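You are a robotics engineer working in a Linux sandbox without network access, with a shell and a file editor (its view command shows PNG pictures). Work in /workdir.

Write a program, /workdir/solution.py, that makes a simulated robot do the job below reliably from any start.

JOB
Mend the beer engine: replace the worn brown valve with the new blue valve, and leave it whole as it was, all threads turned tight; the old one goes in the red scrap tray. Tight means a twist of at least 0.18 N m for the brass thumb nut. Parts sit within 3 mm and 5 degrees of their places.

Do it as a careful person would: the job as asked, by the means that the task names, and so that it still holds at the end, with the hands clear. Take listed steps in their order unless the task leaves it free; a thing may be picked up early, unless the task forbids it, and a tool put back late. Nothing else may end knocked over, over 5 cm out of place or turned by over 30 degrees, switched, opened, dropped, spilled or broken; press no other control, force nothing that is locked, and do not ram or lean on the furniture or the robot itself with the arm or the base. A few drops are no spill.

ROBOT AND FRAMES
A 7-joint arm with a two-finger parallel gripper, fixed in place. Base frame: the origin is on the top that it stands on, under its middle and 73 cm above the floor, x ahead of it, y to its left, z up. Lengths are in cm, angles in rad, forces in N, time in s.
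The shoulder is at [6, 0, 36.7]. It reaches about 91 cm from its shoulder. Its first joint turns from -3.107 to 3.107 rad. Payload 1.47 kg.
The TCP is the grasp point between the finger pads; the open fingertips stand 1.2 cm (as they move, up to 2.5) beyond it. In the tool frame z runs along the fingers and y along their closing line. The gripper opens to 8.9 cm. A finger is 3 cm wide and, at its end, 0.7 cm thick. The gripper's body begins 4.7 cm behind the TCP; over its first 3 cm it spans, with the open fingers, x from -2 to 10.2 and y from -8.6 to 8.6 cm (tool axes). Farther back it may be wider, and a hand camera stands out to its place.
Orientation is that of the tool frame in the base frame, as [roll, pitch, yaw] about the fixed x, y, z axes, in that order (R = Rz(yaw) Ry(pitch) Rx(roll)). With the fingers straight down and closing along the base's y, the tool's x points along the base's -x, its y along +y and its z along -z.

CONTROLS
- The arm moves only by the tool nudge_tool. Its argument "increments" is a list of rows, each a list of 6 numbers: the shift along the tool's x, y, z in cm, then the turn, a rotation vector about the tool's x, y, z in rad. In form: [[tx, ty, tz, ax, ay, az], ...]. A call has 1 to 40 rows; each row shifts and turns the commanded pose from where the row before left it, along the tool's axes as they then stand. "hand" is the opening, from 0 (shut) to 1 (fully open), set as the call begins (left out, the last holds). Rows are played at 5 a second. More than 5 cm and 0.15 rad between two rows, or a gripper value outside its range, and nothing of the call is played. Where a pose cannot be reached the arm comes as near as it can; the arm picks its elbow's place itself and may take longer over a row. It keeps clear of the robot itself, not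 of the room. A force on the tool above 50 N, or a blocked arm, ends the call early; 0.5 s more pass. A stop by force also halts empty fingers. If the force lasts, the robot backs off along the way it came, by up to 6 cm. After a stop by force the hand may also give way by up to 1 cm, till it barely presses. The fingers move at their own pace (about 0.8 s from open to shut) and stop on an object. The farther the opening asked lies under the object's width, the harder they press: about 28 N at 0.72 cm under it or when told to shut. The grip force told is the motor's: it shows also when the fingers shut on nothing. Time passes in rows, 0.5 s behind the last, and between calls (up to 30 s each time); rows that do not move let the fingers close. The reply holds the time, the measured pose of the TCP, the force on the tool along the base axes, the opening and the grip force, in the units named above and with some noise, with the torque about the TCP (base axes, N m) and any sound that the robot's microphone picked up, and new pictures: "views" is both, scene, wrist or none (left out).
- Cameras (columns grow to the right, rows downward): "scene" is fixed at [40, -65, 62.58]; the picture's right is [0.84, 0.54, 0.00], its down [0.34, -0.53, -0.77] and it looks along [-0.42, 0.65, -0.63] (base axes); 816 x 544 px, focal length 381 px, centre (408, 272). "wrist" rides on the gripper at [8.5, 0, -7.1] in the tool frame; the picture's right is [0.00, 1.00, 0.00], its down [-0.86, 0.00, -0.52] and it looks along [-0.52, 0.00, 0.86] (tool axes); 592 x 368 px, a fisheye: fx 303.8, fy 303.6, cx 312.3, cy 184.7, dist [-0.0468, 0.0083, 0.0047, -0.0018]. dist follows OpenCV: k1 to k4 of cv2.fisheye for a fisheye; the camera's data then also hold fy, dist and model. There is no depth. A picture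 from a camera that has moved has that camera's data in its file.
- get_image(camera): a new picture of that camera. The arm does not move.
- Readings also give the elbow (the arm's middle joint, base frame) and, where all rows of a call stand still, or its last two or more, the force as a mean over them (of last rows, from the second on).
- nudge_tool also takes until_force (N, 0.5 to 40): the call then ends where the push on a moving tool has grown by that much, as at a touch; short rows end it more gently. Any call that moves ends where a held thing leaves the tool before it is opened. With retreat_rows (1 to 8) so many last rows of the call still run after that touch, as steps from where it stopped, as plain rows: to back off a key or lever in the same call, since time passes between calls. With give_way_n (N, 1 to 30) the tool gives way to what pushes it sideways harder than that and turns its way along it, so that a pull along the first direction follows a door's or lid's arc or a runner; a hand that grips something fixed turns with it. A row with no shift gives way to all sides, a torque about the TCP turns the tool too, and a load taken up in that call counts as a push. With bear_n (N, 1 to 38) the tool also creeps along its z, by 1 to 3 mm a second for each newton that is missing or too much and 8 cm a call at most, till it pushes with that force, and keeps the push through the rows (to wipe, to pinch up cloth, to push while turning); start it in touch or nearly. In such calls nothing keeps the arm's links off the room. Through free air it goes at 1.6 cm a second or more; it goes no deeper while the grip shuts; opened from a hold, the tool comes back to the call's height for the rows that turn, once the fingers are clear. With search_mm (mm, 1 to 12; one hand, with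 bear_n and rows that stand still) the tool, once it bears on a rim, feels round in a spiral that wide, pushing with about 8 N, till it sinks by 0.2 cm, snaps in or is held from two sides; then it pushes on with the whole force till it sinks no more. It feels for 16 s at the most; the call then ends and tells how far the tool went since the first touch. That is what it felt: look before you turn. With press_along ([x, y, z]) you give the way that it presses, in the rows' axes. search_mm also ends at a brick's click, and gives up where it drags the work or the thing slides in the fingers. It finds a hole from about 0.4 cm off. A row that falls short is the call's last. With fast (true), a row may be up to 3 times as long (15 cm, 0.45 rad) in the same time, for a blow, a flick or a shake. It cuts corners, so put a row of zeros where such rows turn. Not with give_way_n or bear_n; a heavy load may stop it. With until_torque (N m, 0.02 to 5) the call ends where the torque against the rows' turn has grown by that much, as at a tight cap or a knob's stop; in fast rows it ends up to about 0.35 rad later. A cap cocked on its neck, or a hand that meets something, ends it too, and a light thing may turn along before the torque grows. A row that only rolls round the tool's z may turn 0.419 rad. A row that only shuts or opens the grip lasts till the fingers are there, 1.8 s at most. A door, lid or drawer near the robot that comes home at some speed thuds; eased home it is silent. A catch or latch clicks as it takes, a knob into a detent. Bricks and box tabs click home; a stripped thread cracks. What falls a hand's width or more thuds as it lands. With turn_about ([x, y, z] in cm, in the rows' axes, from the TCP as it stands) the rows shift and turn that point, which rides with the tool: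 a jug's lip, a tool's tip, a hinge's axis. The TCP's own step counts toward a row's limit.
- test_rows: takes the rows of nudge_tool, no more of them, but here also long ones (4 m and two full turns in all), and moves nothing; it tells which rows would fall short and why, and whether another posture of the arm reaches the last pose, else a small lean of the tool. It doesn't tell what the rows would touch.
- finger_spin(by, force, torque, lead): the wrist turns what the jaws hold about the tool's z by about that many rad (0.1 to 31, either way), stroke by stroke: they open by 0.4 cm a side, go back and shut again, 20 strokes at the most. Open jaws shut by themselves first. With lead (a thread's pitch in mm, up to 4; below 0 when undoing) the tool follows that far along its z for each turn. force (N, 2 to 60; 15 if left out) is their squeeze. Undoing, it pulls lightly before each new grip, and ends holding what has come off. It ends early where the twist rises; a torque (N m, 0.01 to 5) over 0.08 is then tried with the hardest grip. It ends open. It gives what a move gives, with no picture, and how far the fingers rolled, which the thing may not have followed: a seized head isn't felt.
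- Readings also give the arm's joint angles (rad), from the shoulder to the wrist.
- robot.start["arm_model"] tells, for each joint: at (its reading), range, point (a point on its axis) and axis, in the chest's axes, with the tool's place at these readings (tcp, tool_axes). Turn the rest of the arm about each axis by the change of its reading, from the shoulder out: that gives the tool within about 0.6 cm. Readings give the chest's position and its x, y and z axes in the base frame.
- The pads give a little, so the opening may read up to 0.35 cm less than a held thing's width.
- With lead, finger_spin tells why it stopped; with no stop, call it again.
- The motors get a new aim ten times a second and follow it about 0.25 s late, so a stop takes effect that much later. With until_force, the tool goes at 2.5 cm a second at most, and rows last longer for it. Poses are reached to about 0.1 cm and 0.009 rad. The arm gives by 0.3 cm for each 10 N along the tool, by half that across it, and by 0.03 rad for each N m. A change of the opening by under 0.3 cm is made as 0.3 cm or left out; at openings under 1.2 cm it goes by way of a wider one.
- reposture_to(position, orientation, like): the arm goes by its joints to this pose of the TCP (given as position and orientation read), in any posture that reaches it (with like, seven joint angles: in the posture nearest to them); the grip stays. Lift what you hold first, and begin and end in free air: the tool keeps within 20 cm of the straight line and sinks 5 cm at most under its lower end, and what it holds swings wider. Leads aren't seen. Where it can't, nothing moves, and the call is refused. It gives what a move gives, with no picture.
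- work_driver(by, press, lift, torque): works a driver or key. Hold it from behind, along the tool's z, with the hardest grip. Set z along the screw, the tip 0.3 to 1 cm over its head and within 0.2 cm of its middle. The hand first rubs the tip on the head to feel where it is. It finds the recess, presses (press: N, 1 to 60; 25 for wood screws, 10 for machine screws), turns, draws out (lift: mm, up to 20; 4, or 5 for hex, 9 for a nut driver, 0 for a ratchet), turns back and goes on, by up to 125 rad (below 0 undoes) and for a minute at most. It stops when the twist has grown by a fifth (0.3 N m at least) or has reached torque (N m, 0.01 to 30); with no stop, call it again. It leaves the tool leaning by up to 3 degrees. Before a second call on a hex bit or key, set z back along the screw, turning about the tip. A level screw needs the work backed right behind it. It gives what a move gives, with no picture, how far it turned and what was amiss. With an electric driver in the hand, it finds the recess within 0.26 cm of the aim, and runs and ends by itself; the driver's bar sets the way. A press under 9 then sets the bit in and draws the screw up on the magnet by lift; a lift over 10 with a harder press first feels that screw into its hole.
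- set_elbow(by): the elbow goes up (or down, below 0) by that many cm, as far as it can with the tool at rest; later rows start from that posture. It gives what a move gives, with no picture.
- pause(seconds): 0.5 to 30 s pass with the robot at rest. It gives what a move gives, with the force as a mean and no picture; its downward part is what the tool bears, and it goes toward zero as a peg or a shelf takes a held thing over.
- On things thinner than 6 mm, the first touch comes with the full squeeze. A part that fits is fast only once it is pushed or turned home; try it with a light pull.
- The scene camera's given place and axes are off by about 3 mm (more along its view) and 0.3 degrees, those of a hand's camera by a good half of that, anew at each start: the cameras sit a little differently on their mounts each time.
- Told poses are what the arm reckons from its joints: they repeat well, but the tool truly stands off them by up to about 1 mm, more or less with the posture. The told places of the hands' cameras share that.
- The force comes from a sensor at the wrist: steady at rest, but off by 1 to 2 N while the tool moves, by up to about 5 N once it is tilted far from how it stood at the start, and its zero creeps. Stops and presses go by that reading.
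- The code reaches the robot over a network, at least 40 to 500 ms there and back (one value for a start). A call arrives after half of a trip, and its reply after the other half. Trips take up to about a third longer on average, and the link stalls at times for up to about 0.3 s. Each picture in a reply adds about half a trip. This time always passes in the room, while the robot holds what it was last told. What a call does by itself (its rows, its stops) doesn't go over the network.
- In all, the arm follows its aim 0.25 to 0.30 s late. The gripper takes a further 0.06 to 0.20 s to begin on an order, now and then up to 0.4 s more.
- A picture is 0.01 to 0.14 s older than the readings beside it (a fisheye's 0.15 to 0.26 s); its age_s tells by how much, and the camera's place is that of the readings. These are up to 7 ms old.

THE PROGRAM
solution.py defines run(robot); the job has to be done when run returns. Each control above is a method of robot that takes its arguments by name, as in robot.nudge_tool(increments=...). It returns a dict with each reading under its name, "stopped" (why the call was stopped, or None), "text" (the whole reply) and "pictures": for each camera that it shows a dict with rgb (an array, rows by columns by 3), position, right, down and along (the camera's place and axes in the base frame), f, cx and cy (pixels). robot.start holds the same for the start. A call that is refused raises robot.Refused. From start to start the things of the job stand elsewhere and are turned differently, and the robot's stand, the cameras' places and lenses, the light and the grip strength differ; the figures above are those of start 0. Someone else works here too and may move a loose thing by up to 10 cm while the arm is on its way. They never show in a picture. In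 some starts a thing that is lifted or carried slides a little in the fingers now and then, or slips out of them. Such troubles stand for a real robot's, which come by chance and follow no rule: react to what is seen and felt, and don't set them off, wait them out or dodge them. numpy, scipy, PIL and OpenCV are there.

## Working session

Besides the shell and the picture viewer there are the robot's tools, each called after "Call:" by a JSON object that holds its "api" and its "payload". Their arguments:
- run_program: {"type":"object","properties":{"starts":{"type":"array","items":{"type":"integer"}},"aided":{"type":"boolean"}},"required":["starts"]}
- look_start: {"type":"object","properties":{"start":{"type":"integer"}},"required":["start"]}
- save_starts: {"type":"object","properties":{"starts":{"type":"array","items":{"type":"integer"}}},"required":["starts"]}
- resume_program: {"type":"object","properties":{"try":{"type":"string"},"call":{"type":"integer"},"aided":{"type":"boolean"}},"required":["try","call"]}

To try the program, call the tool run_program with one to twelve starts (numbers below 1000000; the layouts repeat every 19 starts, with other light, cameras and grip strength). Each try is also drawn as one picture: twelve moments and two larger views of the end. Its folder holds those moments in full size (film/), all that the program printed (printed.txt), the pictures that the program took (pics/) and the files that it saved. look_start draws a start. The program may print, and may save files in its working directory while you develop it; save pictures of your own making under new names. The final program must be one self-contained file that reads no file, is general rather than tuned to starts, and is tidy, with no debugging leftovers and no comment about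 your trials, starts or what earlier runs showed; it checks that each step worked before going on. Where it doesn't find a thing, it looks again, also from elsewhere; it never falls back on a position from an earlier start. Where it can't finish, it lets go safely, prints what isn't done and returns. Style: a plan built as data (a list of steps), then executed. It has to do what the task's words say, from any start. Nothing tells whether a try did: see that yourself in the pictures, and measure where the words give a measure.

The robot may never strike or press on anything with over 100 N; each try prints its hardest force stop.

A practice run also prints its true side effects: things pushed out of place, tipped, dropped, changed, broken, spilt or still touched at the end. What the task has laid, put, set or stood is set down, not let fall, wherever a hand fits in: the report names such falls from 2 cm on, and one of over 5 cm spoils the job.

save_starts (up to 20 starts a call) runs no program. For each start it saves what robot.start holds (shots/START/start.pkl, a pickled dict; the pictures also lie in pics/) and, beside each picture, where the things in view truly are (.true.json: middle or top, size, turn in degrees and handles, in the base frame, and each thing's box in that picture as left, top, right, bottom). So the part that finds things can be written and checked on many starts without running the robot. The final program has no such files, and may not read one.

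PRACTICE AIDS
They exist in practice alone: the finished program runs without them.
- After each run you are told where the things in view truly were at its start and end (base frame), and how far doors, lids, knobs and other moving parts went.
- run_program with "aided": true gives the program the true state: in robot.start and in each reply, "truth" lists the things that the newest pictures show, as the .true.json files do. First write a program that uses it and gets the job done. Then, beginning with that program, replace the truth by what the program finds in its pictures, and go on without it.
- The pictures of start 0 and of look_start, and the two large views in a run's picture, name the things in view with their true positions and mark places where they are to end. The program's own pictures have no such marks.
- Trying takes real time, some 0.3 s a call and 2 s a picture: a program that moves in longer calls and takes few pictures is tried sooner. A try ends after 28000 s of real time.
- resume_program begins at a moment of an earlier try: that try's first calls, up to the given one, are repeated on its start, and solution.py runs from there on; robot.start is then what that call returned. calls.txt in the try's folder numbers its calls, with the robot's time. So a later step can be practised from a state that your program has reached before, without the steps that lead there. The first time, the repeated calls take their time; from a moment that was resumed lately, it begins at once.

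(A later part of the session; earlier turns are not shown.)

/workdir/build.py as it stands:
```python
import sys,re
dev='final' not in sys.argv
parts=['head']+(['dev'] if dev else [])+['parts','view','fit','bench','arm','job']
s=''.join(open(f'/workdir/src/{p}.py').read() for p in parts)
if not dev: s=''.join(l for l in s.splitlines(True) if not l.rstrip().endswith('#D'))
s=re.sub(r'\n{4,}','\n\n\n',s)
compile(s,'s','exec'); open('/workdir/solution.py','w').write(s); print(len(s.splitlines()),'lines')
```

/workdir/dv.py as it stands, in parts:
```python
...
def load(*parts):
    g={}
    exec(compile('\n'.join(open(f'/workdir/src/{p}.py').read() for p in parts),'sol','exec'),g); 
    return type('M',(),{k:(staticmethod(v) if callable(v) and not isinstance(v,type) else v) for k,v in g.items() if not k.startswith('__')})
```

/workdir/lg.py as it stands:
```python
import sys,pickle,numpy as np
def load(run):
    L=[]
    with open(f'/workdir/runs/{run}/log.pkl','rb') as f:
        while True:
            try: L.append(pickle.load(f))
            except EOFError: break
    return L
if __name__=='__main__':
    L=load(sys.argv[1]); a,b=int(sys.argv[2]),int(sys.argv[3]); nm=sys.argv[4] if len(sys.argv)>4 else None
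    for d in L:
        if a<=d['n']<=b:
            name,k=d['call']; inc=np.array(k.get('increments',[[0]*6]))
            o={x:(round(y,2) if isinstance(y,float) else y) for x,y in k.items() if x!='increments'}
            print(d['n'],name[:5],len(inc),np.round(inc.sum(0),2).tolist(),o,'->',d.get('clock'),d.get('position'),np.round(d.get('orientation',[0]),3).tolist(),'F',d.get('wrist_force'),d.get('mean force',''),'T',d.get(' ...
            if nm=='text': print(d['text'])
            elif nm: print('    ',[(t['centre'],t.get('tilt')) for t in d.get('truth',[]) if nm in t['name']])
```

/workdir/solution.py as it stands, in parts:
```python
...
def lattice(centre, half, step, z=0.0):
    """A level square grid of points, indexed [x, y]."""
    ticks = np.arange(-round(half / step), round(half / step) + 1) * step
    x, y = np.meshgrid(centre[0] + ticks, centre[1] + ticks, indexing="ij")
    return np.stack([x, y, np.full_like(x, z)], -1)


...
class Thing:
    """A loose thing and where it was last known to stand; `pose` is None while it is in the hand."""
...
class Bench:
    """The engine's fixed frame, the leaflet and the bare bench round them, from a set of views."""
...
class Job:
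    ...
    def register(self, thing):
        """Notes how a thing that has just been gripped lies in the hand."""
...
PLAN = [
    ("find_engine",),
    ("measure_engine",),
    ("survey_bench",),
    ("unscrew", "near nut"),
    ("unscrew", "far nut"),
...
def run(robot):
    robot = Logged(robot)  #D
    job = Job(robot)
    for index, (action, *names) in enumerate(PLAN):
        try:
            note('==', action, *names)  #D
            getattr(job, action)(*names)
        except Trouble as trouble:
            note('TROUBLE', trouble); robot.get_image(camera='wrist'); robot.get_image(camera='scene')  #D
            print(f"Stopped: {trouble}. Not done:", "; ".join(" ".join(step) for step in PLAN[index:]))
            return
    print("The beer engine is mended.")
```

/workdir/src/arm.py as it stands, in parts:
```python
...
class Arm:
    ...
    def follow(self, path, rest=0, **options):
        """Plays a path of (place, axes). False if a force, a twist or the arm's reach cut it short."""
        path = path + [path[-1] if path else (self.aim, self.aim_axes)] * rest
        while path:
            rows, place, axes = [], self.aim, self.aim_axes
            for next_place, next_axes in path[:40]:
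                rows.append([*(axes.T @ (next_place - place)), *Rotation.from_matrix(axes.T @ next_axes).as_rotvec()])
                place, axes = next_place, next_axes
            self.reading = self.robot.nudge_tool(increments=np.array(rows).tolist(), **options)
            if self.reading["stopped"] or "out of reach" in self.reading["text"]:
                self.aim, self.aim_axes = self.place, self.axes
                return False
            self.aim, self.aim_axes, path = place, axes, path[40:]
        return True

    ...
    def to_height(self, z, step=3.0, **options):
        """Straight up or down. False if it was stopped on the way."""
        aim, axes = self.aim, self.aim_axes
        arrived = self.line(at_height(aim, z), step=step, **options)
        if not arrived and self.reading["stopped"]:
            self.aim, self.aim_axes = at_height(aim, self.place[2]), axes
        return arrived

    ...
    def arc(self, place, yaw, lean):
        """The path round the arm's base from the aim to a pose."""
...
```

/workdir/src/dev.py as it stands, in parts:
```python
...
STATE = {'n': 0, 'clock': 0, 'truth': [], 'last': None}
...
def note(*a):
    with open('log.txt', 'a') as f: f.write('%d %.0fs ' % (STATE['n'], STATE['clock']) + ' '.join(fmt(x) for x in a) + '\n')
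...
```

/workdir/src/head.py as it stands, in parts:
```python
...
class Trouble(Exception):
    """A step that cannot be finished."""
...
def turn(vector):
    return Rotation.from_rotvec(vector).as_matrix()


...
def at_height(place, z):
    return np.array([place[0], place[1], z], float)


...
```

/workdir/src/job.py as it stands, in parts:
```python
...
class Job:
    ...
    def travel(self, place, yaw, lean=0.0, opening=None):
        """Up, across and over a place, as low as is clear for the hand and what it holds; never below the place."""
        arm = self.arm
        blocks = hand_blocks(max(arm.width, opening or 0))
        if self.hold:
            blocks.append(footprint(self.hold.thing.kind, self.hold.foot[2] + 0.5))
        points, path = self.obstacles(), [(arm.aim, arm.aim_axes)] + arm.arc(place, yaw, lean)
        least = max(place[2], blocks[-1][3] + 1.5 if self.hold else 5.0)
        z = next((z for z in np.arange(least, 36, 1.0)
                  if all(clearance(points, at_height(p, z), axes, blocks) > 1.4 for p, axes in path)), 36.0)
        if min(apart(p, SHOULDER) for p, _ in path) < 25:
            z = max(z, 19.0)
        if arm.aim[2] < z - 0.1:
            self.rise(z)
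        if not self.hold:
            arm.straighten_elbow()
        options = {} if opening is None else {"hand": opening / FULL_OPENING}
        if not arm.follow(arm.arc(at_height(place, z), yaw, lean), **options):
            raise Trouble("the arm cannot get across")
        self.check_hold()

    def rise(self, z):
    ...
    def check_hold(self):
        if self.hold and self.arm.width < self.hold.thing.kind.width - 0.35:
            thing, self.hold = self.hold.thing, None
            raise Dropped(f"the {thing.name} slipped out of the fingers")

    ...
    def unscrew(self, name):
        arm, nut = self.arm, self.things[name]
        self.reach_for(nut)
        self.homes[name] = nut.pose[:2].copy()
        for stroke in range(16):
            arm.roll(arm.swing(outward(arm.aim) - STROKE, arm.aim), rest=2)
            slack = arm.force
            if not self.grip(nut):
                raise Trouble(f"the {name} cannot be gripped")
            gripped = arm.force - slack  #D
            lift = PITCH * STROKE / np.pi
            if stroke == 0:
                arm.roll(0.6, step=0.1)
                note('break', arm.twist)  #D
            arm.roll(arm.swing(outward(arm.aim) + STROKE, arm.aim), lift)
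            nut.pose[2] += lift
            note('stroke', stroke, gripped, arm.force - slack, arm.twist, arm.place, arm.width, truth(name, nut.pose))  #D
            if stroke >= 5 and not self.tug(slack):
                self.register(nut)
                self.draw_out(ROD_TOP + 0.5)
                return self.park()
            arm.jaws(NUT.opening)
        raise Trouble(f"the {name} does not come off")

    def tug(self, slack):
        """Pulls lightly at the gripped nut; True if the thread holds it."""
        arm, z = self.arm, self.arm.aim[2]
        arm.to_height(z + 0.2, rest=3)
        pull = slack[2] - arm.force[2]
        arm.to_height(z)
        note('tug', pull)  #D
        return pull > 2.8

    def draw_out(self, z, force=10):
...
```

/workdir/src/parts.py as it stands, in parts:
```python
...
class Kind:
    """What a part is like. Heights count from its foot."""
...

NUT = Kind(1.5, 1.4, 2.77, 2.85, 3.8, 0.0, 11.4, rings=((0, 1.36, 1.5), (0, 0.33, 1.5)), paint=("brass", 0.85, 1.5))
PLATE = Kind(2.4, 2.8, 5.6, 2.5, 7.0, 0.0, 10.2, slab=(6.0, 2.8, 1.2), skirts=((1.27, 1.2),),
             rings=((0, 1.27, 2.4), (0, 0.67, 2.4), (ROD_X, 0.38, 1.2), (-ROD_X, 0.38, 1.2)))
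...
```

```bash
cd /workdir && ls runs/019_start12 runs/019_start12/film && sed -n '86,94p' runs/019_start12/calls.txt | cut -c1-600
```

```text
runs/019_start12:
calls.txt
film
film.png
log.pkl
log.txt
pics
printed.txt
solution.py

runs/019_start12/film:
00_0s.png
01_14s.png
02_35s.png
03_52s.png
04_64s.png
05_82s.png
06_95s.png
07_115s.png
08_132s.png
09_147s.png
10_173s.png
11_178s.png
86 163.7 s nudge_tool
87 166.8 s nudge_tool
88 168.3 s nudge_tool
89 169.2 s nudge_tool
90 169.4 s get_image
91 171.1 s nudge_tool
92 172.8 s nudge_tool
93 177.1 s nudge_tool
94 177.3 s get_image
```

```bash
cd /workdir && python3 - <<'E'
import lg,numpy as np
L=lg.load('019_start12'); d=[x for x in L if x['n']==93][0]
rows=np.round(d['call'][1]['increments'],4).tolist()
open('solution.py','w').write(f'''
import numpy as np
from scipy.spatial.transform import Rotation
ROWS={rows}
def run(robot):
    for k in range(0,len(ROWS),2):
        r=robot.nudge_tool(increments=ROWS[k:k+2])
        p=np.array(r['position']); R=Rotation.from_euler('xyz',r['orientation']).as_matrix()
        t=[t for t in r['truth'] if 'nut' in t['name']][-1]
        print(k,r['clock'],p,np.round((np.array(t['centre'])-p)@R,2),t.get('tilt'),r['width'],r['stopped'])
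        if r['stopped']: break
    for k in range(10):
        r=robot.nudge_tool(increments=[[0,0,-0.006,0,0,0]]*30)
        print(r['position'])
        if k==1: break
    for k in range(2):
        r=robot.nudge_tool(increments=[[0,0,-0.004,0,0,0.0004]]*40)
        print(r['position'],r['orientation'])
''')
E
```

```text
(no output)
```

Call:
{"api": "resume_program", "payload": {"try": "019_start12", "call": 92, "aided": true}}

```text
start 12: the program ran to its end; ended at 213 s after 12 calls; force stops 0; side effects: engine nut on the floor; picture: runs/020_start12/film.png
truly, at the start (base frame, cm): blue valve middle [23.7, -21.0, 1.2], turned -73.0 degrees; clear barrel middle [24.3, -35.0, 6.2], turned 90.0 degrees; piston middle [24.3, -35.0, 8.7], turned 90.0 degrees; top plate middle [24.3, -35.0, 11.4], turned 90.0 degrees; brass thumb nut middle [24.3, -39.6, 12.1], turned 90.0 degrees; brass thumb nut middle [24.3, -30.4, 12.1], turned 90.0 degrees; scrap tray top [25.6, -9.2, 0.4], turned 106.0 degrees; red scrap tray middle [25.6, -9.2, 1.4], turned 106.0 degrees
truly, at the end (base frame, cm): blue valve middle [23.7, -21.0, 1.2], turned -73.0 degrees; clear barrel middle [24.3, -35.0, 6.2], turned 90.0 degrees; piston middle [24.3, -35.0, 8.7], turned 90.0 degrees; top plate middle [24.3, -35.0, 11.4], turned 90.0 degrees; brass thumb nut middle [24.3, -39.6, 12.1], turned 90.0 degrees; brass thumb nut middle [129.8, -42.7, -72.2], turned 128.0 degrees; scrap tray top [25.6, -9.2, 0.4], turned 106.0 degrees; leaflet middle [2.6, -35.6, 13.3], turned 87.0 degrees; red scrap tray middle [25.6, -9.2, 1.4], turned 106.0 degrees
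0 173.9 [ 25.14 -32.    20.22] [-0.02 -0.03  2.52] 0 2.76 None
2 175.0 [ 25.91 -33.78  20.28] [-0.1  -0.06  2.58] 0 2.76 None
4 176.1 [ 26.74 -35.41  20.23] [-0.04 -0.02  2.53] 0 2.76 None
6 177.2 [ 27.56 -37.09  20.25] [-0.07  0.    2.55] 0 2.76 None
8 178.3 [ 28.32 -38.75  20.25] [-0.12  0.05  2.55] 0 2.76 None
10 179.4 [ 29.   -40.51  20.21] [-0.1   0.02  2.51] 0 2.76 None
12 180.5 [ 29.8  -42.21  20.17] [-0.13 -0.04  2.57] 0 2.76 None
14 181.8 [ 30.55 -43.86  20.22] [ 17.49 -17.1   41.86] 88 0.0 stopped in row 2: the held thing left the tool; the commanded pose is now the measured one
[30.56, -43.89, 20.52]
[30.57, -43.89, 20.78]
[30.57, -43.89, 20.77] [-3.14, 0.005, -0.813]
[30.57, -43.89, 20.77] [-3.14, 0.005, -0.822]
```

```bash
cd /workdir
python3 - <<'E'
import re
def sub(f,a,b,n=1):
    s=open(f).read(); assert s.count(a)>=1,(f,a); open(f,'w').write(s.replace(a,b) if n==0 else s.replace(a,b,n))
sub('src/arm.py','''                rows.append([*(axes.T @ (next_place - place)), *Rotation.from_matrix(axes.T @ next_axes).as_rotvec()])
                place, axes = next_place, next_axes
''','''                shift = np.round(axes.T @ (next_place - place), 2)
                spin = np.round(Rotation.from_matrix(axes.T @ next_axes).as_rotvec(), 3)
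                rows.append([*shift, *spin])
                place, axes = place + axes @ shift, axes @ turn(spin)
''')
sub('src/parts.py','NUT = Kind(1.5, 1.4, 2.77, 2.85, 3.8, 0.0,','NUT = Kind(1.5, 1.4, 2.77, 2.68, 3.8, 2.45,')
sub('src/parts.py','PLATE = Kind(2.4, 2.8, 5.6, 2.5, 7.0, 0.0,','PLATE = Kind(2.4, 2.8, 5.6, 2.4, 7.0, 5.0,')
sub('src/job.py','''        if self.hold and self.arm.width < self.hold.thing.kind.width - 0.35:''','''        if self.hold and (self.arm.width < self.hold.thing.kind.width - 0.35 or self.arm.reading["grasp_force"] < 5):''')
sub('src/job.py','''            if stroke >= 5 and not self.tug(slack):''','''            if stroke >= 7 and not self.tug():''')
sub('src/job.py','''    def tug(self, slack):
        """Pulls lightly at the gripped nut; True if the thread holds it."""
        arm, z = self.arm, self.arm.aim[2]
        arm.to_height(z + 0.2, rest=3)
        pull = slack[2] - arm.force[2]
        arm.to_height(z)
        note('tug', pull)  #D
        return pull > 2.8
''','''    def tug(self):
        """Pulls lightly at the gripped nut; True if the thread holds it."""
        arm, z = self.arm, self.arm.aim[2]
        held = not arm.to_height(z + 0.5, 0.06, rest=2, until_force=5)
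        note('tug', held, arm.place[2] - z, arm.force)  #D
        arm.to_height(z)
        return held
''')
sub('src/job.py','''        if not arm.follow(arm.arc(at_height(place, z), yaw, lean), **options):
            raise Trouble("the arm cannot get across")
        self.check_hold()
''','''        arrived = arm.follow(arm.arc(at_height(place, z), yaw, lean), **options)
        self.check_hold()
        if not arrived:
            raise Trouble("the arm cannot get across")
''')
E
python3 build.py
```

```text
1316 lines
```

Call:
{"api": "run_program", "payload": {"starts": [4,0,12,1,7,9], "aided": true}}

```text
start 4: the program ran to its end; ended at 154 s after 89 calls; force stops 0; side effects: engine nut is still touched; picture: runs/021_start4/film.png
truly, at the start (base frame, cm): blue valve middle [51.0, 2.4, 1.2], turned -24.0 degrees; clear barrel middle [35.0, 5.7, 6.2], turned 0.0 degrees; piston middle [35.0, 5.7, 8.7], turned 0.0 degrees; top plate middle [35.0, 5.7, 11.4], turned 0.0 degrees; brass thumb nut middle [30.4, 5.7, 12.1], turned 0.0 degrees; brass thumb nut middle [39.6, 5.7, 12.1], turned 0.0 degrees; scrap tray top [63.0, 9.2, 0.4], turned 0.0 degrees
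truly, at the end (base frame, cm): blue valve middle [51.0, 2.4, 1.2], turned -24.0 degrees; clear barrel middle [35.0, 5.7, 6.2], turned 0.0 degrees; piston middle [35.0, 5.7, 8.7], turned 0.0 degrees; top plate middle [35.0, 5.7, 11.4], turned 0.0 degrees; brass thumb nut middle [30.4, 5.7, 12.8], turned -145.0 degrees; brass thumb nut middle [39.6, 5.7, 12.1], turned 0.0 degrees; scrap tray top [63.0, 9.2, 0.4], turned 0.0 degrees; leaflet middle [41.8, 30.6, 13.3], turned -1.0 degrees; red scrap tray middle [63.0, 9.2, 1.4], turned 0.0 degrees
Stopped: the near nut is caught. Not done: unscrew near nut; unscrew far nut; remove top plate; remove piston; remove barrel; scrap old valve; fit_valve new valve; fit_barrel barrel; fit_piston piston; fit_plate top plate; run_on far nut; run_on near nut; tighten near nut; tighten far nut; withdraw

start 0: the program ran to its end; ended at 171 s after 89 calls; force stops 0; side effects: engine nut is still touched; picture: runs/021_start0/film.png
truly, at the start (base frame, cm): blue valve middle [4.4, -20.5, 1.2], turned -26.0 degrees; clear barrel middle [5.7, -35.0, 6.2], turned -90.0 degrees; piston middle [5.7, -35.0, 8.7], turned -90.0 degrees; top plate middle [5.7, -35.0, 11.4], turned -90.0 degrees; brass thumb nut middle [5.7, -30.4, 12.1], turned -90.0 degrees; brass thumb nut middle [5.7, -39.6, 12.1], turned -90.0 degrees; scrap tray top [4.9, -52.2, 0.4], turned -2.0 degrees; red scrap tray middle [4.9, -52.2, 1.4], turned -2.0 degrees
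truly, at the end (base frame, cm): blue valve middle [4.4, -20.5, 1.2], turned -26.0 degrees; clear barrel middle [5.7, -35.0, 6.2], turned -90.0 degrees; piston middle [5.7, -35.0, 8.7], turned -90.0 degrees; top plate middle [5.7, -35.0, 11.4], turned -90.0 degrees; brass thumb nut middle [5.7, -30.4, 12.7], turned 121.0 degrees; brass thumb nut middle [5.7, -39.6, 12.1], turned -90.0 degrees; scrap tray top [4.9, -52.2, 0.4], turned -2.0 degrees; red scrap tray middle [4.9, -52.2, 1.4], turned -2.0 degrees; leaflet middle [29.4, -42.2, 13.3], turned -88.0 degrees
Stopped: the near nut is caught. Not done: unscrew near nut; unscrew far nut; remove top plate; remove piston; remove barrel; scrap old valve; fit_valve new valve; fit_barrel barrel; fit_piston piston; fit_plate top plate; run_on far nut; run_on near nut; tighten near nut; tighten far nut; withdraw

start 12: the program ran to its end; ended at 166 s after 89 calls; force stops 0; side effects: engine nut is still touched; picture: runs/021_start12/film.png
truly, at the start (base frame, cm): blue valve middle [23.7, -21.0, 1.2], turned -73.0 degrees; clear barrel middle [24.3, -35.0, 6.2], turned 90.0 degrees; piston middle [24.3, -35.0, 8.7], turned 90.0 degrees; top plate middle [24.3, -35.0, 11.4], turned 90.0 degrees; brass thumb nut middle [24.3, -39.6, 12.1], turned 90.0 degrees; brass thumb nut middle [24.3, -30.4, 12.1], turned 90.0 degrees; scrap tray top [25.6, -9.2, 0.4], turned 106.0 degrees; red scrap tray middle [25.6, -9.2, 1.4], turned 106.0 degrees
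truly, at the end (base frame, cm): blue valve middle [23.7, -21.0, 1.2], turned -73.0 degrees; clear barrel middle [24.3, -35.0, 6.2], turned 90.0 degrees; piston middle [24.3, -35.0, 8.7], turned 90.0 degrees; top plate middle [24.3, -35.0, 11.4], turned 90.0 degrees; brass thumb nut middle [24.3, -39.6, 12.1], turned 90.0 degrees; brass thumb nut middle [24.3, -30.4, 12.7], turned -59.0 degrees; scrap tray top [25.6, -9.2, 0.4], turned 106.0 degrees; leaflet middle [2.6, -35.6, 13.3], turned 87.0 degrees; red scrap tray middle [25.6, -9.2, 1.4], turned 106.0 degrees
truly, parts that move: orange gas valve turns from 0 (shut) to 90 (open) degrees: 0 at the start, 0 to 0 on the way, 0 at the end
Stopped: the near nut is caught. Not done: unscrew near nut; unscrew far nut; remove top plate; remove piston; remove barrel; scrap old valve; fit_valve new valve; fit_barrel barrel; fit_piston piston; fit_plate top plate; run_on far nut; run_on near nut; tighten near nut; tighten far nut; withdraw

start 1: the program ran to its end; ended at 145 s after 85 calls; force stops 0; side effects: engine nut is still touched; picture: runs/021_start1/film.png
truly, at the start (base frame, cm): blue valve middle [36.8, 30.3, 1.2], turned 14.0 degrees; clear barrel middle [20.7, 28.8, 6.2], turned 45.0 degrees; piston middle [20.7, 28.8, 8.7], turned 45.0 degrees; top plate middle [20.7, 28.8, 11.4], turned 45.0 degrees; brass thumb nut middle [17.5, 25.5, 12.1], turned 45.0 degrees; brass thumb nut middle [24.0, 32.0, 12.1], turned 45.0 degrees; scrap tray top [37.4, 43.6, 0.4], turned -25.0 degrees; leaflet middle [8.1, 47.6, 13.3], turned 52.0 degrees
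truly, at the end (base frame, cm): blue valve middle [36.8, 30.3, 1.2], turned 14.0 degrees; clear barrel middle [20.7, 28.8, 6.2], turned 45.0 degrees; piston middle [20.7, 28.8, 8.7], turned 45.0 degrees; top plate middle [20.7, 28.8, 11.4], turned 45.0 degrees; brass thumb nut middle [17.4, 25.5, 12.8], turned -106.0 degrees; brass thumb nut middle [24.0, 32.0, 12.1], turned 45.0 degrees; scrap tray top [37.4, 43.6, 0.4], turned -25.0 degrees; leaflet middle [8.1, 47.6, 13.3], turned 52.0 degrees; red scrap tray middle [37.4, 43.6, 1.4], turned -25.0 degrees
Stopped: the near nut is caught. Not done: unscrew near nut; unscrew far nut; remove top plate; remove piston; remove barrel; scrap old valve; fit_valve new valve; fit_barrel barrel; fit_piston piston; fit_plate top plate; run_on far nut; run_on near nut; tighten near nut; tighten far nut; withdraw

start 7: the program ran to its end; ended at 158 s after 85 calls; force stops 0; side effects: engine nut is still touched; picture: runs/021_start7/film.png
truly, at the start (base frame, cm): blue valve middle [48.0, -1.6, 1.2], turned 95.0 degrees; clear barrel middle [35.0, 5.7, 6.2], turned 0.0 degrees; piston middle [35.0, 5.7, 8.7], turned 0.0 degrees; top plate middle [35.0, 5.7, 11.4], turned 0.0 degrees; brass thumb nut middle [30.4, 5.7, 12.1], turned 0.0 degrees; brass thumb nut middle [39.6, 5.7, 12.1], turned 0.0 degrees; scrap tray top [57.2, 0.4, 0.4], turned 96.0 degrees; leaflet middle [43.1, 23.7, 13.3], turned -2.0 degrees
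truly, at the end (base frame, cm): blue valve middle [48.0, -1.6, 1.2], turned 95.0 degrees; clear barrel middle [35.0, 5.7, 6.2], turned 0.0 degrees; piston middle [35.0, 5.7, 8.7], turned 0.0 degrees; top plate middle [35.0, 5.7, 11.4], turned 0.0 degrees; brass thumb nut middle [30.4, 5.7, 12.7], turned -148.0 degrees; brass thumb nut middle [39.6, 5.7, 12.1], turned 0.0 degrees; scrap tray top [57.2, 0.4, 0.4], turned 96.0 degrees; leaflet middle [43.1, 23.7, 13.3], turned -2.0 degrees; red scrap tray middle [57.2, 0.4, 1.4], turned 96.0 degrees
Stopped: the near nut is caught. Not done: unscrew near nut; unscrew far nut; remove top plate; remove piston; remove barrel; scrap old valve; fit_valve new valve; fit_barrel barrel; fit_piston piston; fit_plate top plate; run_on far nut; run_on near nut; tighten near nut; tighten far nut; withdraw

start 9: the program ran to its end; ended at 171 s after 83 calls; force stops 0; side effects: engine nut is still touched; picture: runs/021_start9/film.png
truly, at the start (base frame, cm): blue valve middle [27.0, 42.4, 1.2], turned -175.0 degrees; clear barrel middle [20.7, 28.8, 6.2], turned 45.0 degrees; piston middle [20.7, 28.8, 8.7], turned 45.0 degrees; top plate middle [20.7, 28.8, 11.4], turned 45.0 degrees; brass thumb nut middle [17.5, 25.5, 12.1], turned 45.0 degrees; brass thumb nut middle [24.0, 32.0, 12.1], turned 45.0 degrees; scrap tray top [36.1, 49.2, 0.4], turned -156.0 degrees
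truly, at the end (base frame, cm): blue valve middle [27.0, 42.4, 1.2], turned -175.0 degrees; clear barrel middle [20.7, 28.8, 6.2], turned 45.0 degrees; piston middle [20.7, 28.8, 8.7], turned 45.0 degrees; top plate middle [20.7, 28.8, 11.4], turned 45.0 degrees; brass thumb nut middle [17.4, 25.5, 12.8], turned -106.0 degrees; brass thumb nut middle [24.0, 32.0, 12.1], turned 45.0 degrees; scrap tray top [36.1, 49.2, 0.4], turned -156.0 degrees; leaflet middle [8.4, 50.6, 13.3], turned 42.0 degrees; red scrap tray middle [36.1, 49.2, 1.4], turned -156.0 degrees
Stopped: the near nut is caught. Not done: unscrew near nut; unscrew far nut; remove top plate; remove piston; remove barrel; scrap old valve; fit_valve new valve; fit_barrel barrel; fit_piston piston; fit_plate top plate; run_on far nut; run_on near nut; tighten near nut; tighten far nut; withdraw
```

```bash
cd /workdir && for s in 4 0 ; do echo "--- $s"; tail -n 8 runs/021_start$s/log.txt; done; python3 lg.py 021_start4 80 88; python3 lg.py 021_start0 80 88
```

```text
--- 4
69 119s stroke 5 [-0.57 1.36 0.23] [-2.96 2.57 1.25] -0.05 [30.45 5.68 14.49] 2.80 T(-0.08 0.01 z11.8 t0 y142.0)
73 128s stroke 6 [-1.44 1.44 0.78] [-1.25 0.78 0.05] -0.03 [30.46 5.67 14.55] 2.73 T(-0.08 0.01 z11.9 t0 y43.0)
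77 138s stroke 7 [-1.47 1.58 1.17] [-2.36 3.03 1.77] -0.03 [30.47 5.68 14.65] 2.73 T(-0.08 0.01 z12.0 t0 y-52.0)
78 139s tug True 0.01 [0.10 0.50 0.20]
83 148s stroke 8 [-1.71 1.50 1.04] [-0.34 0.36 0.09] -0.01 [30.48 5.63 14.68] 2.76 T(-0.08 0.01 z12.0 t0 y-148.0)
84 151s tug False 0.50 [0.17 0.14 -0.53]
86 152s hold near nut [0.018 0.00 2.63] seen [-0.05 -0.015 2.71] w 2.76 H[0.09 -0.03 2.69]t0
87 153s TROUBLE the near nut is caught
--- 0
69 132s stroke 5 [0.010 0.25 0.19] [0.10 -0.49 0.43] 0.00 [5.72 -30.40 14.45] 2.75 T(-0.01 -0.00 z11.8 t0 y52.0)
73 141s stroke 6 [-0.020 0.11 0.30] [0.18 -0.62 0.020] -0.01 [5.73 -30.40 14.50] 2.75 T(-0.01 -0.00 z11.9 t0 y-45.0)
77 151s stroke 7 [-0.20 0.06 0.16] [3.00 0.96 0.93] -0.02 [5.76 -30.36 14.59] 2.81 T(-0.01 -0.00 z12.0 t0 y-142.0)
78 153s tug True -0.05 [0.50 0.10 0.10]
83 164s stroke 8 [-0.22 -0.21 -0.06] [0.30 -0.19 -0.30] 0.01 [5.70 -30.37 14.69] 2.75 T(-0.01 -0.00 z12.0 t0 y122.0)
84 167s tug False 0.48 [0.04 0.18 -0.48]
86 168s hold near nut [-0.008 0.00 2.64] seen [-0.10 -0.000 2.79] w 2.73 H[-0.014 -0.011 2.70]t0
87 170s TROUBLE the near nut is caught
80 nudge 1 [0.0, 0.0, 0.0, 0.0, 0.0, 0.0] {'hand': 0.43} -> 140.9 [30.54, 5.63, 14.63] [-3.141, -0.005, 2.524] F [0.2, 0.2, -0.1] [-0.6, 0.76, 0.36] T [-0.04, 0.02, -0.02] w 3.85 0.1 
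81 nudge 14 [0.0, 0.0, 0.0, 0.0, 0.0, 4.6] {} -> 144.3 [30.52, 5.68, 14.63] [3.14, 0.0, -2.072] F [0.2, 0.2, 0.0] [0.14, 0.04, 0.01] T [-0.04, 0.01, -0.01] w 3.85 0.0 
82 nudge 1 [0.0, 0.0, 0.0, 0.0, 0.0, 0.0] {'hand': 0.28} -> 145.5 [30.45, 5.67, 14.64] [3.136, 0.007, -2.072] F [-2.3, 2.2, 1.2] [-1.57, 1.54, 1.05] T [-0.01, 0.07, -0.02] w 2.76 17.7 
83 nudge 12 [0.0, 0.0, -0.07, 0.0, 0.0, -4.6] {} -> 148.5 [30.48, 5.63, 14.68] [3.142, -0.005, 2.533] F [-0.2, 0.4, 0.1]  T [-0.05, -0.04, -0.01] w 2.76 18.6 
84 nudge 11 [0.0, 0.0, -0.5, 0.0, 0.0, 0.0] {'until_force': 5} -> 151.4 [30.48, 5.67, 15.21] [-3.141, -0.004, 2.529] F [0.1, 0.2, -0.4] [0.17, 0.14, -0.53] T [-0.04, 0.0, -0.02] w 2.76 18.0 
85 nudge 1 [0.0, 0.0, 0.5, 0.0, 0.0, 0.0] {} -> 152.2 [30.5, 5.67, 14.69] [-3.141, -0.004, 2.529] F [1.4, 0.7, -2.8]  T [-0.04, -0.02, 0.0] w 2.76 18.1 
86 get_i 1 [0, 0, 0, 0, 0, 0] {'camera': 'wrist'} -> None None [0] F None  T None w None None 
87 nudge 3 [0.0, 0.0, -1.22, 0.0, 0.0, 0.0] {'until_force': 10} -> 153.3 [30.51, 5.66, 14.7] [3.14, -0.004, 2.529] F [0.3, 0.1, -0.5]  T [0.0, 0.04, 0.0] w 2.76 17.1 stopped in row 2: the force on the tool changed by as much a
88 get_i 1 [0, 0, 0, 0, 0, 0] {'camera': 'wrist'} -> None None [0] F None  T None w None None 
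80 nudge 1 [0.0, 0.0, 0.0, 0.0, 0.0, 0.0] {'hand': 0.43} -> 155.3 [5.67, -30.38, 14.66] [-3.141, -0.004, 0.726] F [0.1, 0.1, -0.3] [1.0, 0.27, -0.36] T [-0.02, 0.01, 0.01] w 3.81 0.1 
81 nudge 14 [0.0, 0.0, 0.0, 0.0, 0.0, 4.6] {} -> 159.1 [5.68, -30.35, 14.63] [3.141, -0.002, 2.405] F [0.1, 0.2, 0.1] [0.0, 0.29, 0.2] T [-0.02, 0.02, 0.01] w 3.81 0.0 
82 nudge 1 [0.0, 0.0, 0.0, 0.0, 0.0, 0.0] {'hand': 0.28} -> 160.7 [5.66, -30.37, 14.64] [3.141, -0.002, 2.405] F [-0.2, 0.2, 0.4] [-0.22, 0.08, 0.14] T [0.01, 0.0, 0.01] w 2.75 18.0 
83 nudge 12 [0.0, 0.0, -0.07, 0.0, 0.0, -4.6] {} -> 163.9 [5.7, -30.37, 14.69] [-3.138, -0.003, 0.724] F [0.3, 0.1, -0.1]  T [-0.02, 0.05, 0.01] w 2.75 18.1 
84 nudge 11 [0.0, 0.0, -0.5, 0.0, 0.0, 0.0] {'until_force': 5} -> 167.0 [5.7, -30.39, 15.19] [-3.138, -0.002, 0.721] F [0.0, 0.2, -0.5] [0.04, 0.18, -0.48] T [-0.01, 0.01, 0.01] w 2.75 17.9 
85 nudge 1 [0.0, 0.0, 0.5, 0.0, 0.0, 0.0] {} -> 167.9 [5.72, -30.41, 14.7] [-3.138, -0.002, 0.721] F [0.9, -0.4, -1.5]  T [-0.01, 0.0, 0.03] w 2.73 18.2 
86 get_i 1 [0, 0, 0, 0, 0, 0] {'camera': 'wrist'} -> None None [0] F None  T None w None None 
87 nudge 3 [0.0, 0.0, -1.23, 0.0, 0.0, 0.0] {'until_force': 10} -> 169.7 [5.72, -30.41, 14.7] [-3.138, -0.002, 0.721] F [0.4, 0.3, -0.5]  T [0.03, 0.03, 0.04] w 2.73 17.9 stopped in row 2: the force on the tool changed by as much a
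88 get_i 1 [0, 0, 0, 0, 0, 0] {'camera': 'wrist'} -> None None [0] F None  T None w None None 
```

```bash
cd /workdir
cat > sub.py <<'E'
def sub(f,a,b):
    f='/workdir/src/'+f+'.py'; s=open(f).read(); assert s.count(a)==1,(f,s.count(a),a); open(f,'w').write(s.replace(a,b))
def between(f,a,b,new):
    "replace from the start of a up to (not including) b"
    f='/workdir/src/'+f+'.py'; s=open(f).read(); assert s.count(a)==1,(f,s.count(a),a); i=s.index(a); j=s.index(b,i+len(a)) if b else len(s); open(f,'w').write(s[:i]+new+s[j:])
E
cat >> src/dev.py <<'E'
RESUME = None
def save_state(job, index):
    import zlib
    b = job.bench and {k: v for k, v in vars(job.bench).items() if k not in ('cells', 'room')}
    plain = {k: v for k, v in vars(job).items() if k not in ('robot', 'arm', 'bench', 'things', 'views', 'hold')}
    d = dict(n=STATE['n'], index=index, plain=plain, bench=b, mount=job.arm.mount, aim=(job.arm.aim, job.arm.aim_axes),
             things={n: ([k for k, v in globals().items() if v is t.kind][0], {a: b for a, b in vars(t).items() if a not in ('name', 'kind')}) for n, t in job.things.items()})
    open('state_%d.bin' % index, 'wb').write(zlib.compress(pickle.dumps(d)))
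def load_state(job):
    import zlib, base64
    if RESUME is None: return 0
    d = pickle.loads(zlib.decompress(base64.b64decode(RESUME)))
    vars(job).update(d['plain']); job.arm.mount = d['mount']; job.arm.aim, job.arm.aim_axes = d['aim']; STATE['n'] = d['n']
    job.things = {n: Thing(n, globals()[k], **rest) for n, (k, rest) in d['things'].items()}
    b = job.bench = Bench.__new__(Bench); vars(b).update(d['bench']); b.cells = lattice([0, 0], b.HALF, b.CELL)
    b.room = ndimage.distance_transform_edt(np.pad(b.bare, 1))[1:-1, 1:-1] * b.CELL
    return d['index']
E
cat > build.py <<'E'
import sys,re,base64,zlib,pickle
dev='final' not in sys.argv
parts=['head']+(['dev'] if dev else [])+open('/workdir/src/ORDER').read().split()
s=''.join(open(f'/workdir/src/{p}.py').read() for p in parts)
if not dev: s=''.join(l for l in s.splitlines(True) if not l.rstrip().endswith('#D'))
if 'resume' in sys.argv:
    raw=open(f'/workdir/runs/{sys.argv[2]}/state_{sys.argv[3]}.bin','rb').read()
    s=s.replace('RESUME = None','RESUME = %r'%base64.b64encode(raw).decode()); print('call',pickle.loads(zlib.decompress(raw))['n'])
s=re.sub(r'\n{4,}','\n\n\n',s)
compile(s,'s','exec'); open('/workdir/solution.py','w').write(s); print(len(s.splitlines()),'lines')
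E
echo "parts view fit bench arm job" > src/ORDER
python3 - <<'E'
from sub import *
sub('job','''        arm.to_height(z)
        return held
''','''        if held:
            arm.to_height(z)
        return held
''')
sub('job','''            if stroke >= 7 and not self.tug():
                self.register(nut)
''','''            z = arm.place[2]
            if stroke >= 7 and not self.tug():
                nut.pose[2] += arm.place[2] - z
                self.register(nut)
''')
sub('job','''    for index, (action, *names) in enumerate(PLAN):
        try:
''','''    first = load_state(job)  #D
    for index, (action, *names) in enumerate(PLAN):
        if index < first: continue  #D
        save_state(job, index)  #D
        try:
''')
sub('job',"note('==', action, *names)","note('==', index, action, *names)")
sub('job','''            print(f"Stopped: {trouble}. Not done:", "; ".join(" ".join(step) for step in PLAN[index:]))
''','''            print(trouble, PLAN[index]); return  #D
            print(f"Stopped: {trouble}. Not done:", "; ".join(" ".join(step) for step in PLAN[index:]))
''')
E
python3 build.py
```

```text
1340 lines
```

Call:
{"api": "run_program", "payload": {"starts": [4,0,12,7], "aided": true}}

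```text
start 4: the program ran to its end; ended at 998 s after 703 calls; force stops 0; side effects: none; picture: runs/022_start4/film.png
truly, at the start (base frame, cm): blue valve middle [51.0, 2.4, 1.2], turned -24.0 degrees; clear barrel middle [35.0, 5.7, 6.2], turned 0.0 degrees; piston middle [35.0, 5.7, 8.7], turned 0.0 degrees; top plate middle [35.0, 5.7, 11.4], turned 0.0 degrees; brass thumb nut middle [30.4, 5.7, 12.1], turned 0.0 degrees; brass thumb nut middle [39.6, 5.7, 12.1], turned 0.0 degrees; scrap tray top [63.0, 9.2, 0.4], turned 0.0 degrees
truly, at the end (base frame, cm): clear barrel middle [35.0, 5.7, 6.2], turned 1.0 degrees; piston middle [35.0, 5.7, 8.7], turned 0.0 degrees; top plate middle [35.1, 5.7, 11.6], turned 0.0 degrees; brass thumb nut middle [30.4, 5.7, 12.7], turned -72.0 degrees; brass thumb nut middle [39.6, 5.7, 12.1], turned -106.0 degrees; worn brown valve middle [63.0, 9.1, 1.6], turned -14.0 degrees; scrap tray top [63.0, 9.2, 0.4], turned 0.0 degrees; leaflet middle [41.8, 30.6, 13.3], turned -1.0 degrees; red scrap tray middle [63.0, 9.2, 1.4], turned 0.0 degrees
the fingers cannot get round the near nut ('tighten', 'near nut')

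start 0: the program ran to its end; ended at 371 s after 190 calls; force stops 0; side effects: engine cover is still touched; picture: runs/022_start0/film.png
truly, at the start (base frame, cm): blue valve middle [4.4, -20.5, 1.2], turned -26.0 degrees; clear barrel middle [5.7, -35.0, 6.2], turned -90.0 degrees; piston middle [5.7, -35.0, 8.7], turned -90.0 degrees; top plate middle [5.7, -35.0, 11.4], turned -90.0 degrees; brass thumb nut middle [5.7, -30.4, 12.1], turned -90.0 degrees; brass thumb nut middle [5.7, -39.6, 12.1], turned -90.0 degrees; scrap tray top [4.9, -52.2, 0.4], turned -2.0 degrees; red scrap tray middle [4.9, -52.2, 1.4], turned -2.0 degrees
truly, at the end (base frame, cm): blue valve middle [4.4, -20.5, 1.2], turned -26.0 degrees; clear barrel middle [5.7, -35.0, 6.2], turned -90.0 degrees; piston middle [5.7, -34.9, 8.7], turned -90.0 degrees; top plate middle [32.3, -10.4, 24.2], turned 0.0 degrees; brass thumb nut middle [16.3, -49.7, 0.8], turned -99.0 degrees; brass thumb nut middle [-7.5, -53.2, 0.8], turned -10.0 degrees; scrap tray top [4.9, -52.2, 0.4], turned -2.0 degrees; leaflet middle [29.4, -42.2, 13.3], turned -88.0 degrees
the top plate does not come to stand where it should ('remove', 'top plate')

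start 12: the program ran to its end; ended at 1156 s after 743 calls; force stops 0; side effects: none; picture: runs/022_start12/film.png
truly, at the start (base frame, cm): blue valve middle [23.7, -21.0, 1.2], turned -73.0 degrees; clear barrel middle [24.3, -35.0, 6.2], turned 90.0 degrees; piston middle [24.3, -35.0, 8.7], turned 90.0 degrees; top plate middle [24.3, -35.0, 11.4], turned 90.0 degrees; brass thumb nut middle [24.3, -39.6, 12.1], turned 90.0 degrees; brass thumb nut middle [24.3, -30.4, 12.1], turned 90.0 degrees; scrap tray top [25.6, -9.2, 0.4], turned 106.0 degrees; red scrap tray middle [25.6, -9.2, 1.4], turned 106.0 degrees
truly, at the end (base frame, cm): clear barrel middle [24.3, -34.9, 6.2], turned 91.0 degrees; piston middle [24.3, -35.0, 8.7], turned 90.0 degrees; top plate middle [24.3, -35.1, 11.7], turned 89.0 degrees; brass thumb nut middle [24.3, -39.6, 12.0], turned -111.0 degrees; brass thumb nut middle [24.3, -30.5, 13.0], turned -116.0 degrees; worn brown valve middle [26.0, -11.1, 1.6], turned 96.0 degrees; scrap tray top [25.6, -9.2, 0.4], turned 106.0 degrees; leaflet middle [2.6, -35.6, 13.3], turned 87.0 degrees; red scrap tray middle [25.6, -9.2, 1.4], turned 106.0 degrees
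truly, parts that move: orange gas valve turns from 0 (shut) to 90 (open) degrees: 0 at the start, 0 to 0 on the way, 0 at the end
the fingers cannot get round the near nut ('tighten', 'near nut')

start 7: the program ran to its end; ended at 317 s after 171 calls; force stops 0; side effects: engine nut is still touched; picture: runs/022_start7/film.png
truly, at the start (base frame, cm): blue valve middle [48.0, -1.6, 1.2], turned 95.0 degrees; clear barrel middle [35.0, 5.7, 6.2], turned 0.0 degrees; piston middle [35.0, 5.7, 8.7], turned 0.0 degrees; top plate middle [35.0, 5.7, 11.4], turned 0.0 degrees; brass thumb nut middle [30.4, 5.7, 12.1], turned 0.0 degrees; brass thumb nut middle [39.6, 5.7, 12.1], turned 0.0 degrees; scrap tray top [57.2, 0.4, 0.4], turned 96.0 degrees; leaflet middle [43.1, 23.7, 13.3], turned -2.0 degrees
truly, at the end (base frame, cm): blue valve middle [48.0, -1.6, 1.2], turned 95.0 degrees; clear barrel middle [35.0, 5.7, 6.2], turned 0.0 degrees; piston middle [35.0, 5.7, 8.7], turned 0.0 degrees; top plate middle [35.0, 5.7, 11.4], turned 0.0 degrees; brass thumb nut middle [32.9, -5.6, 0.8], turned 71.0 degrees; brass thumb nut middle [15.5, 46.3, 23.8], turned 72.0 degrees; scrap tray top [57.2, 0.4, 0.4], turned 96.0 degrees; leaflet middle [43.1, 23.7, 13.3], turned -2.0 degrees
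the far nut does not come to stand where it should ('unscrew', 'far nut')
```

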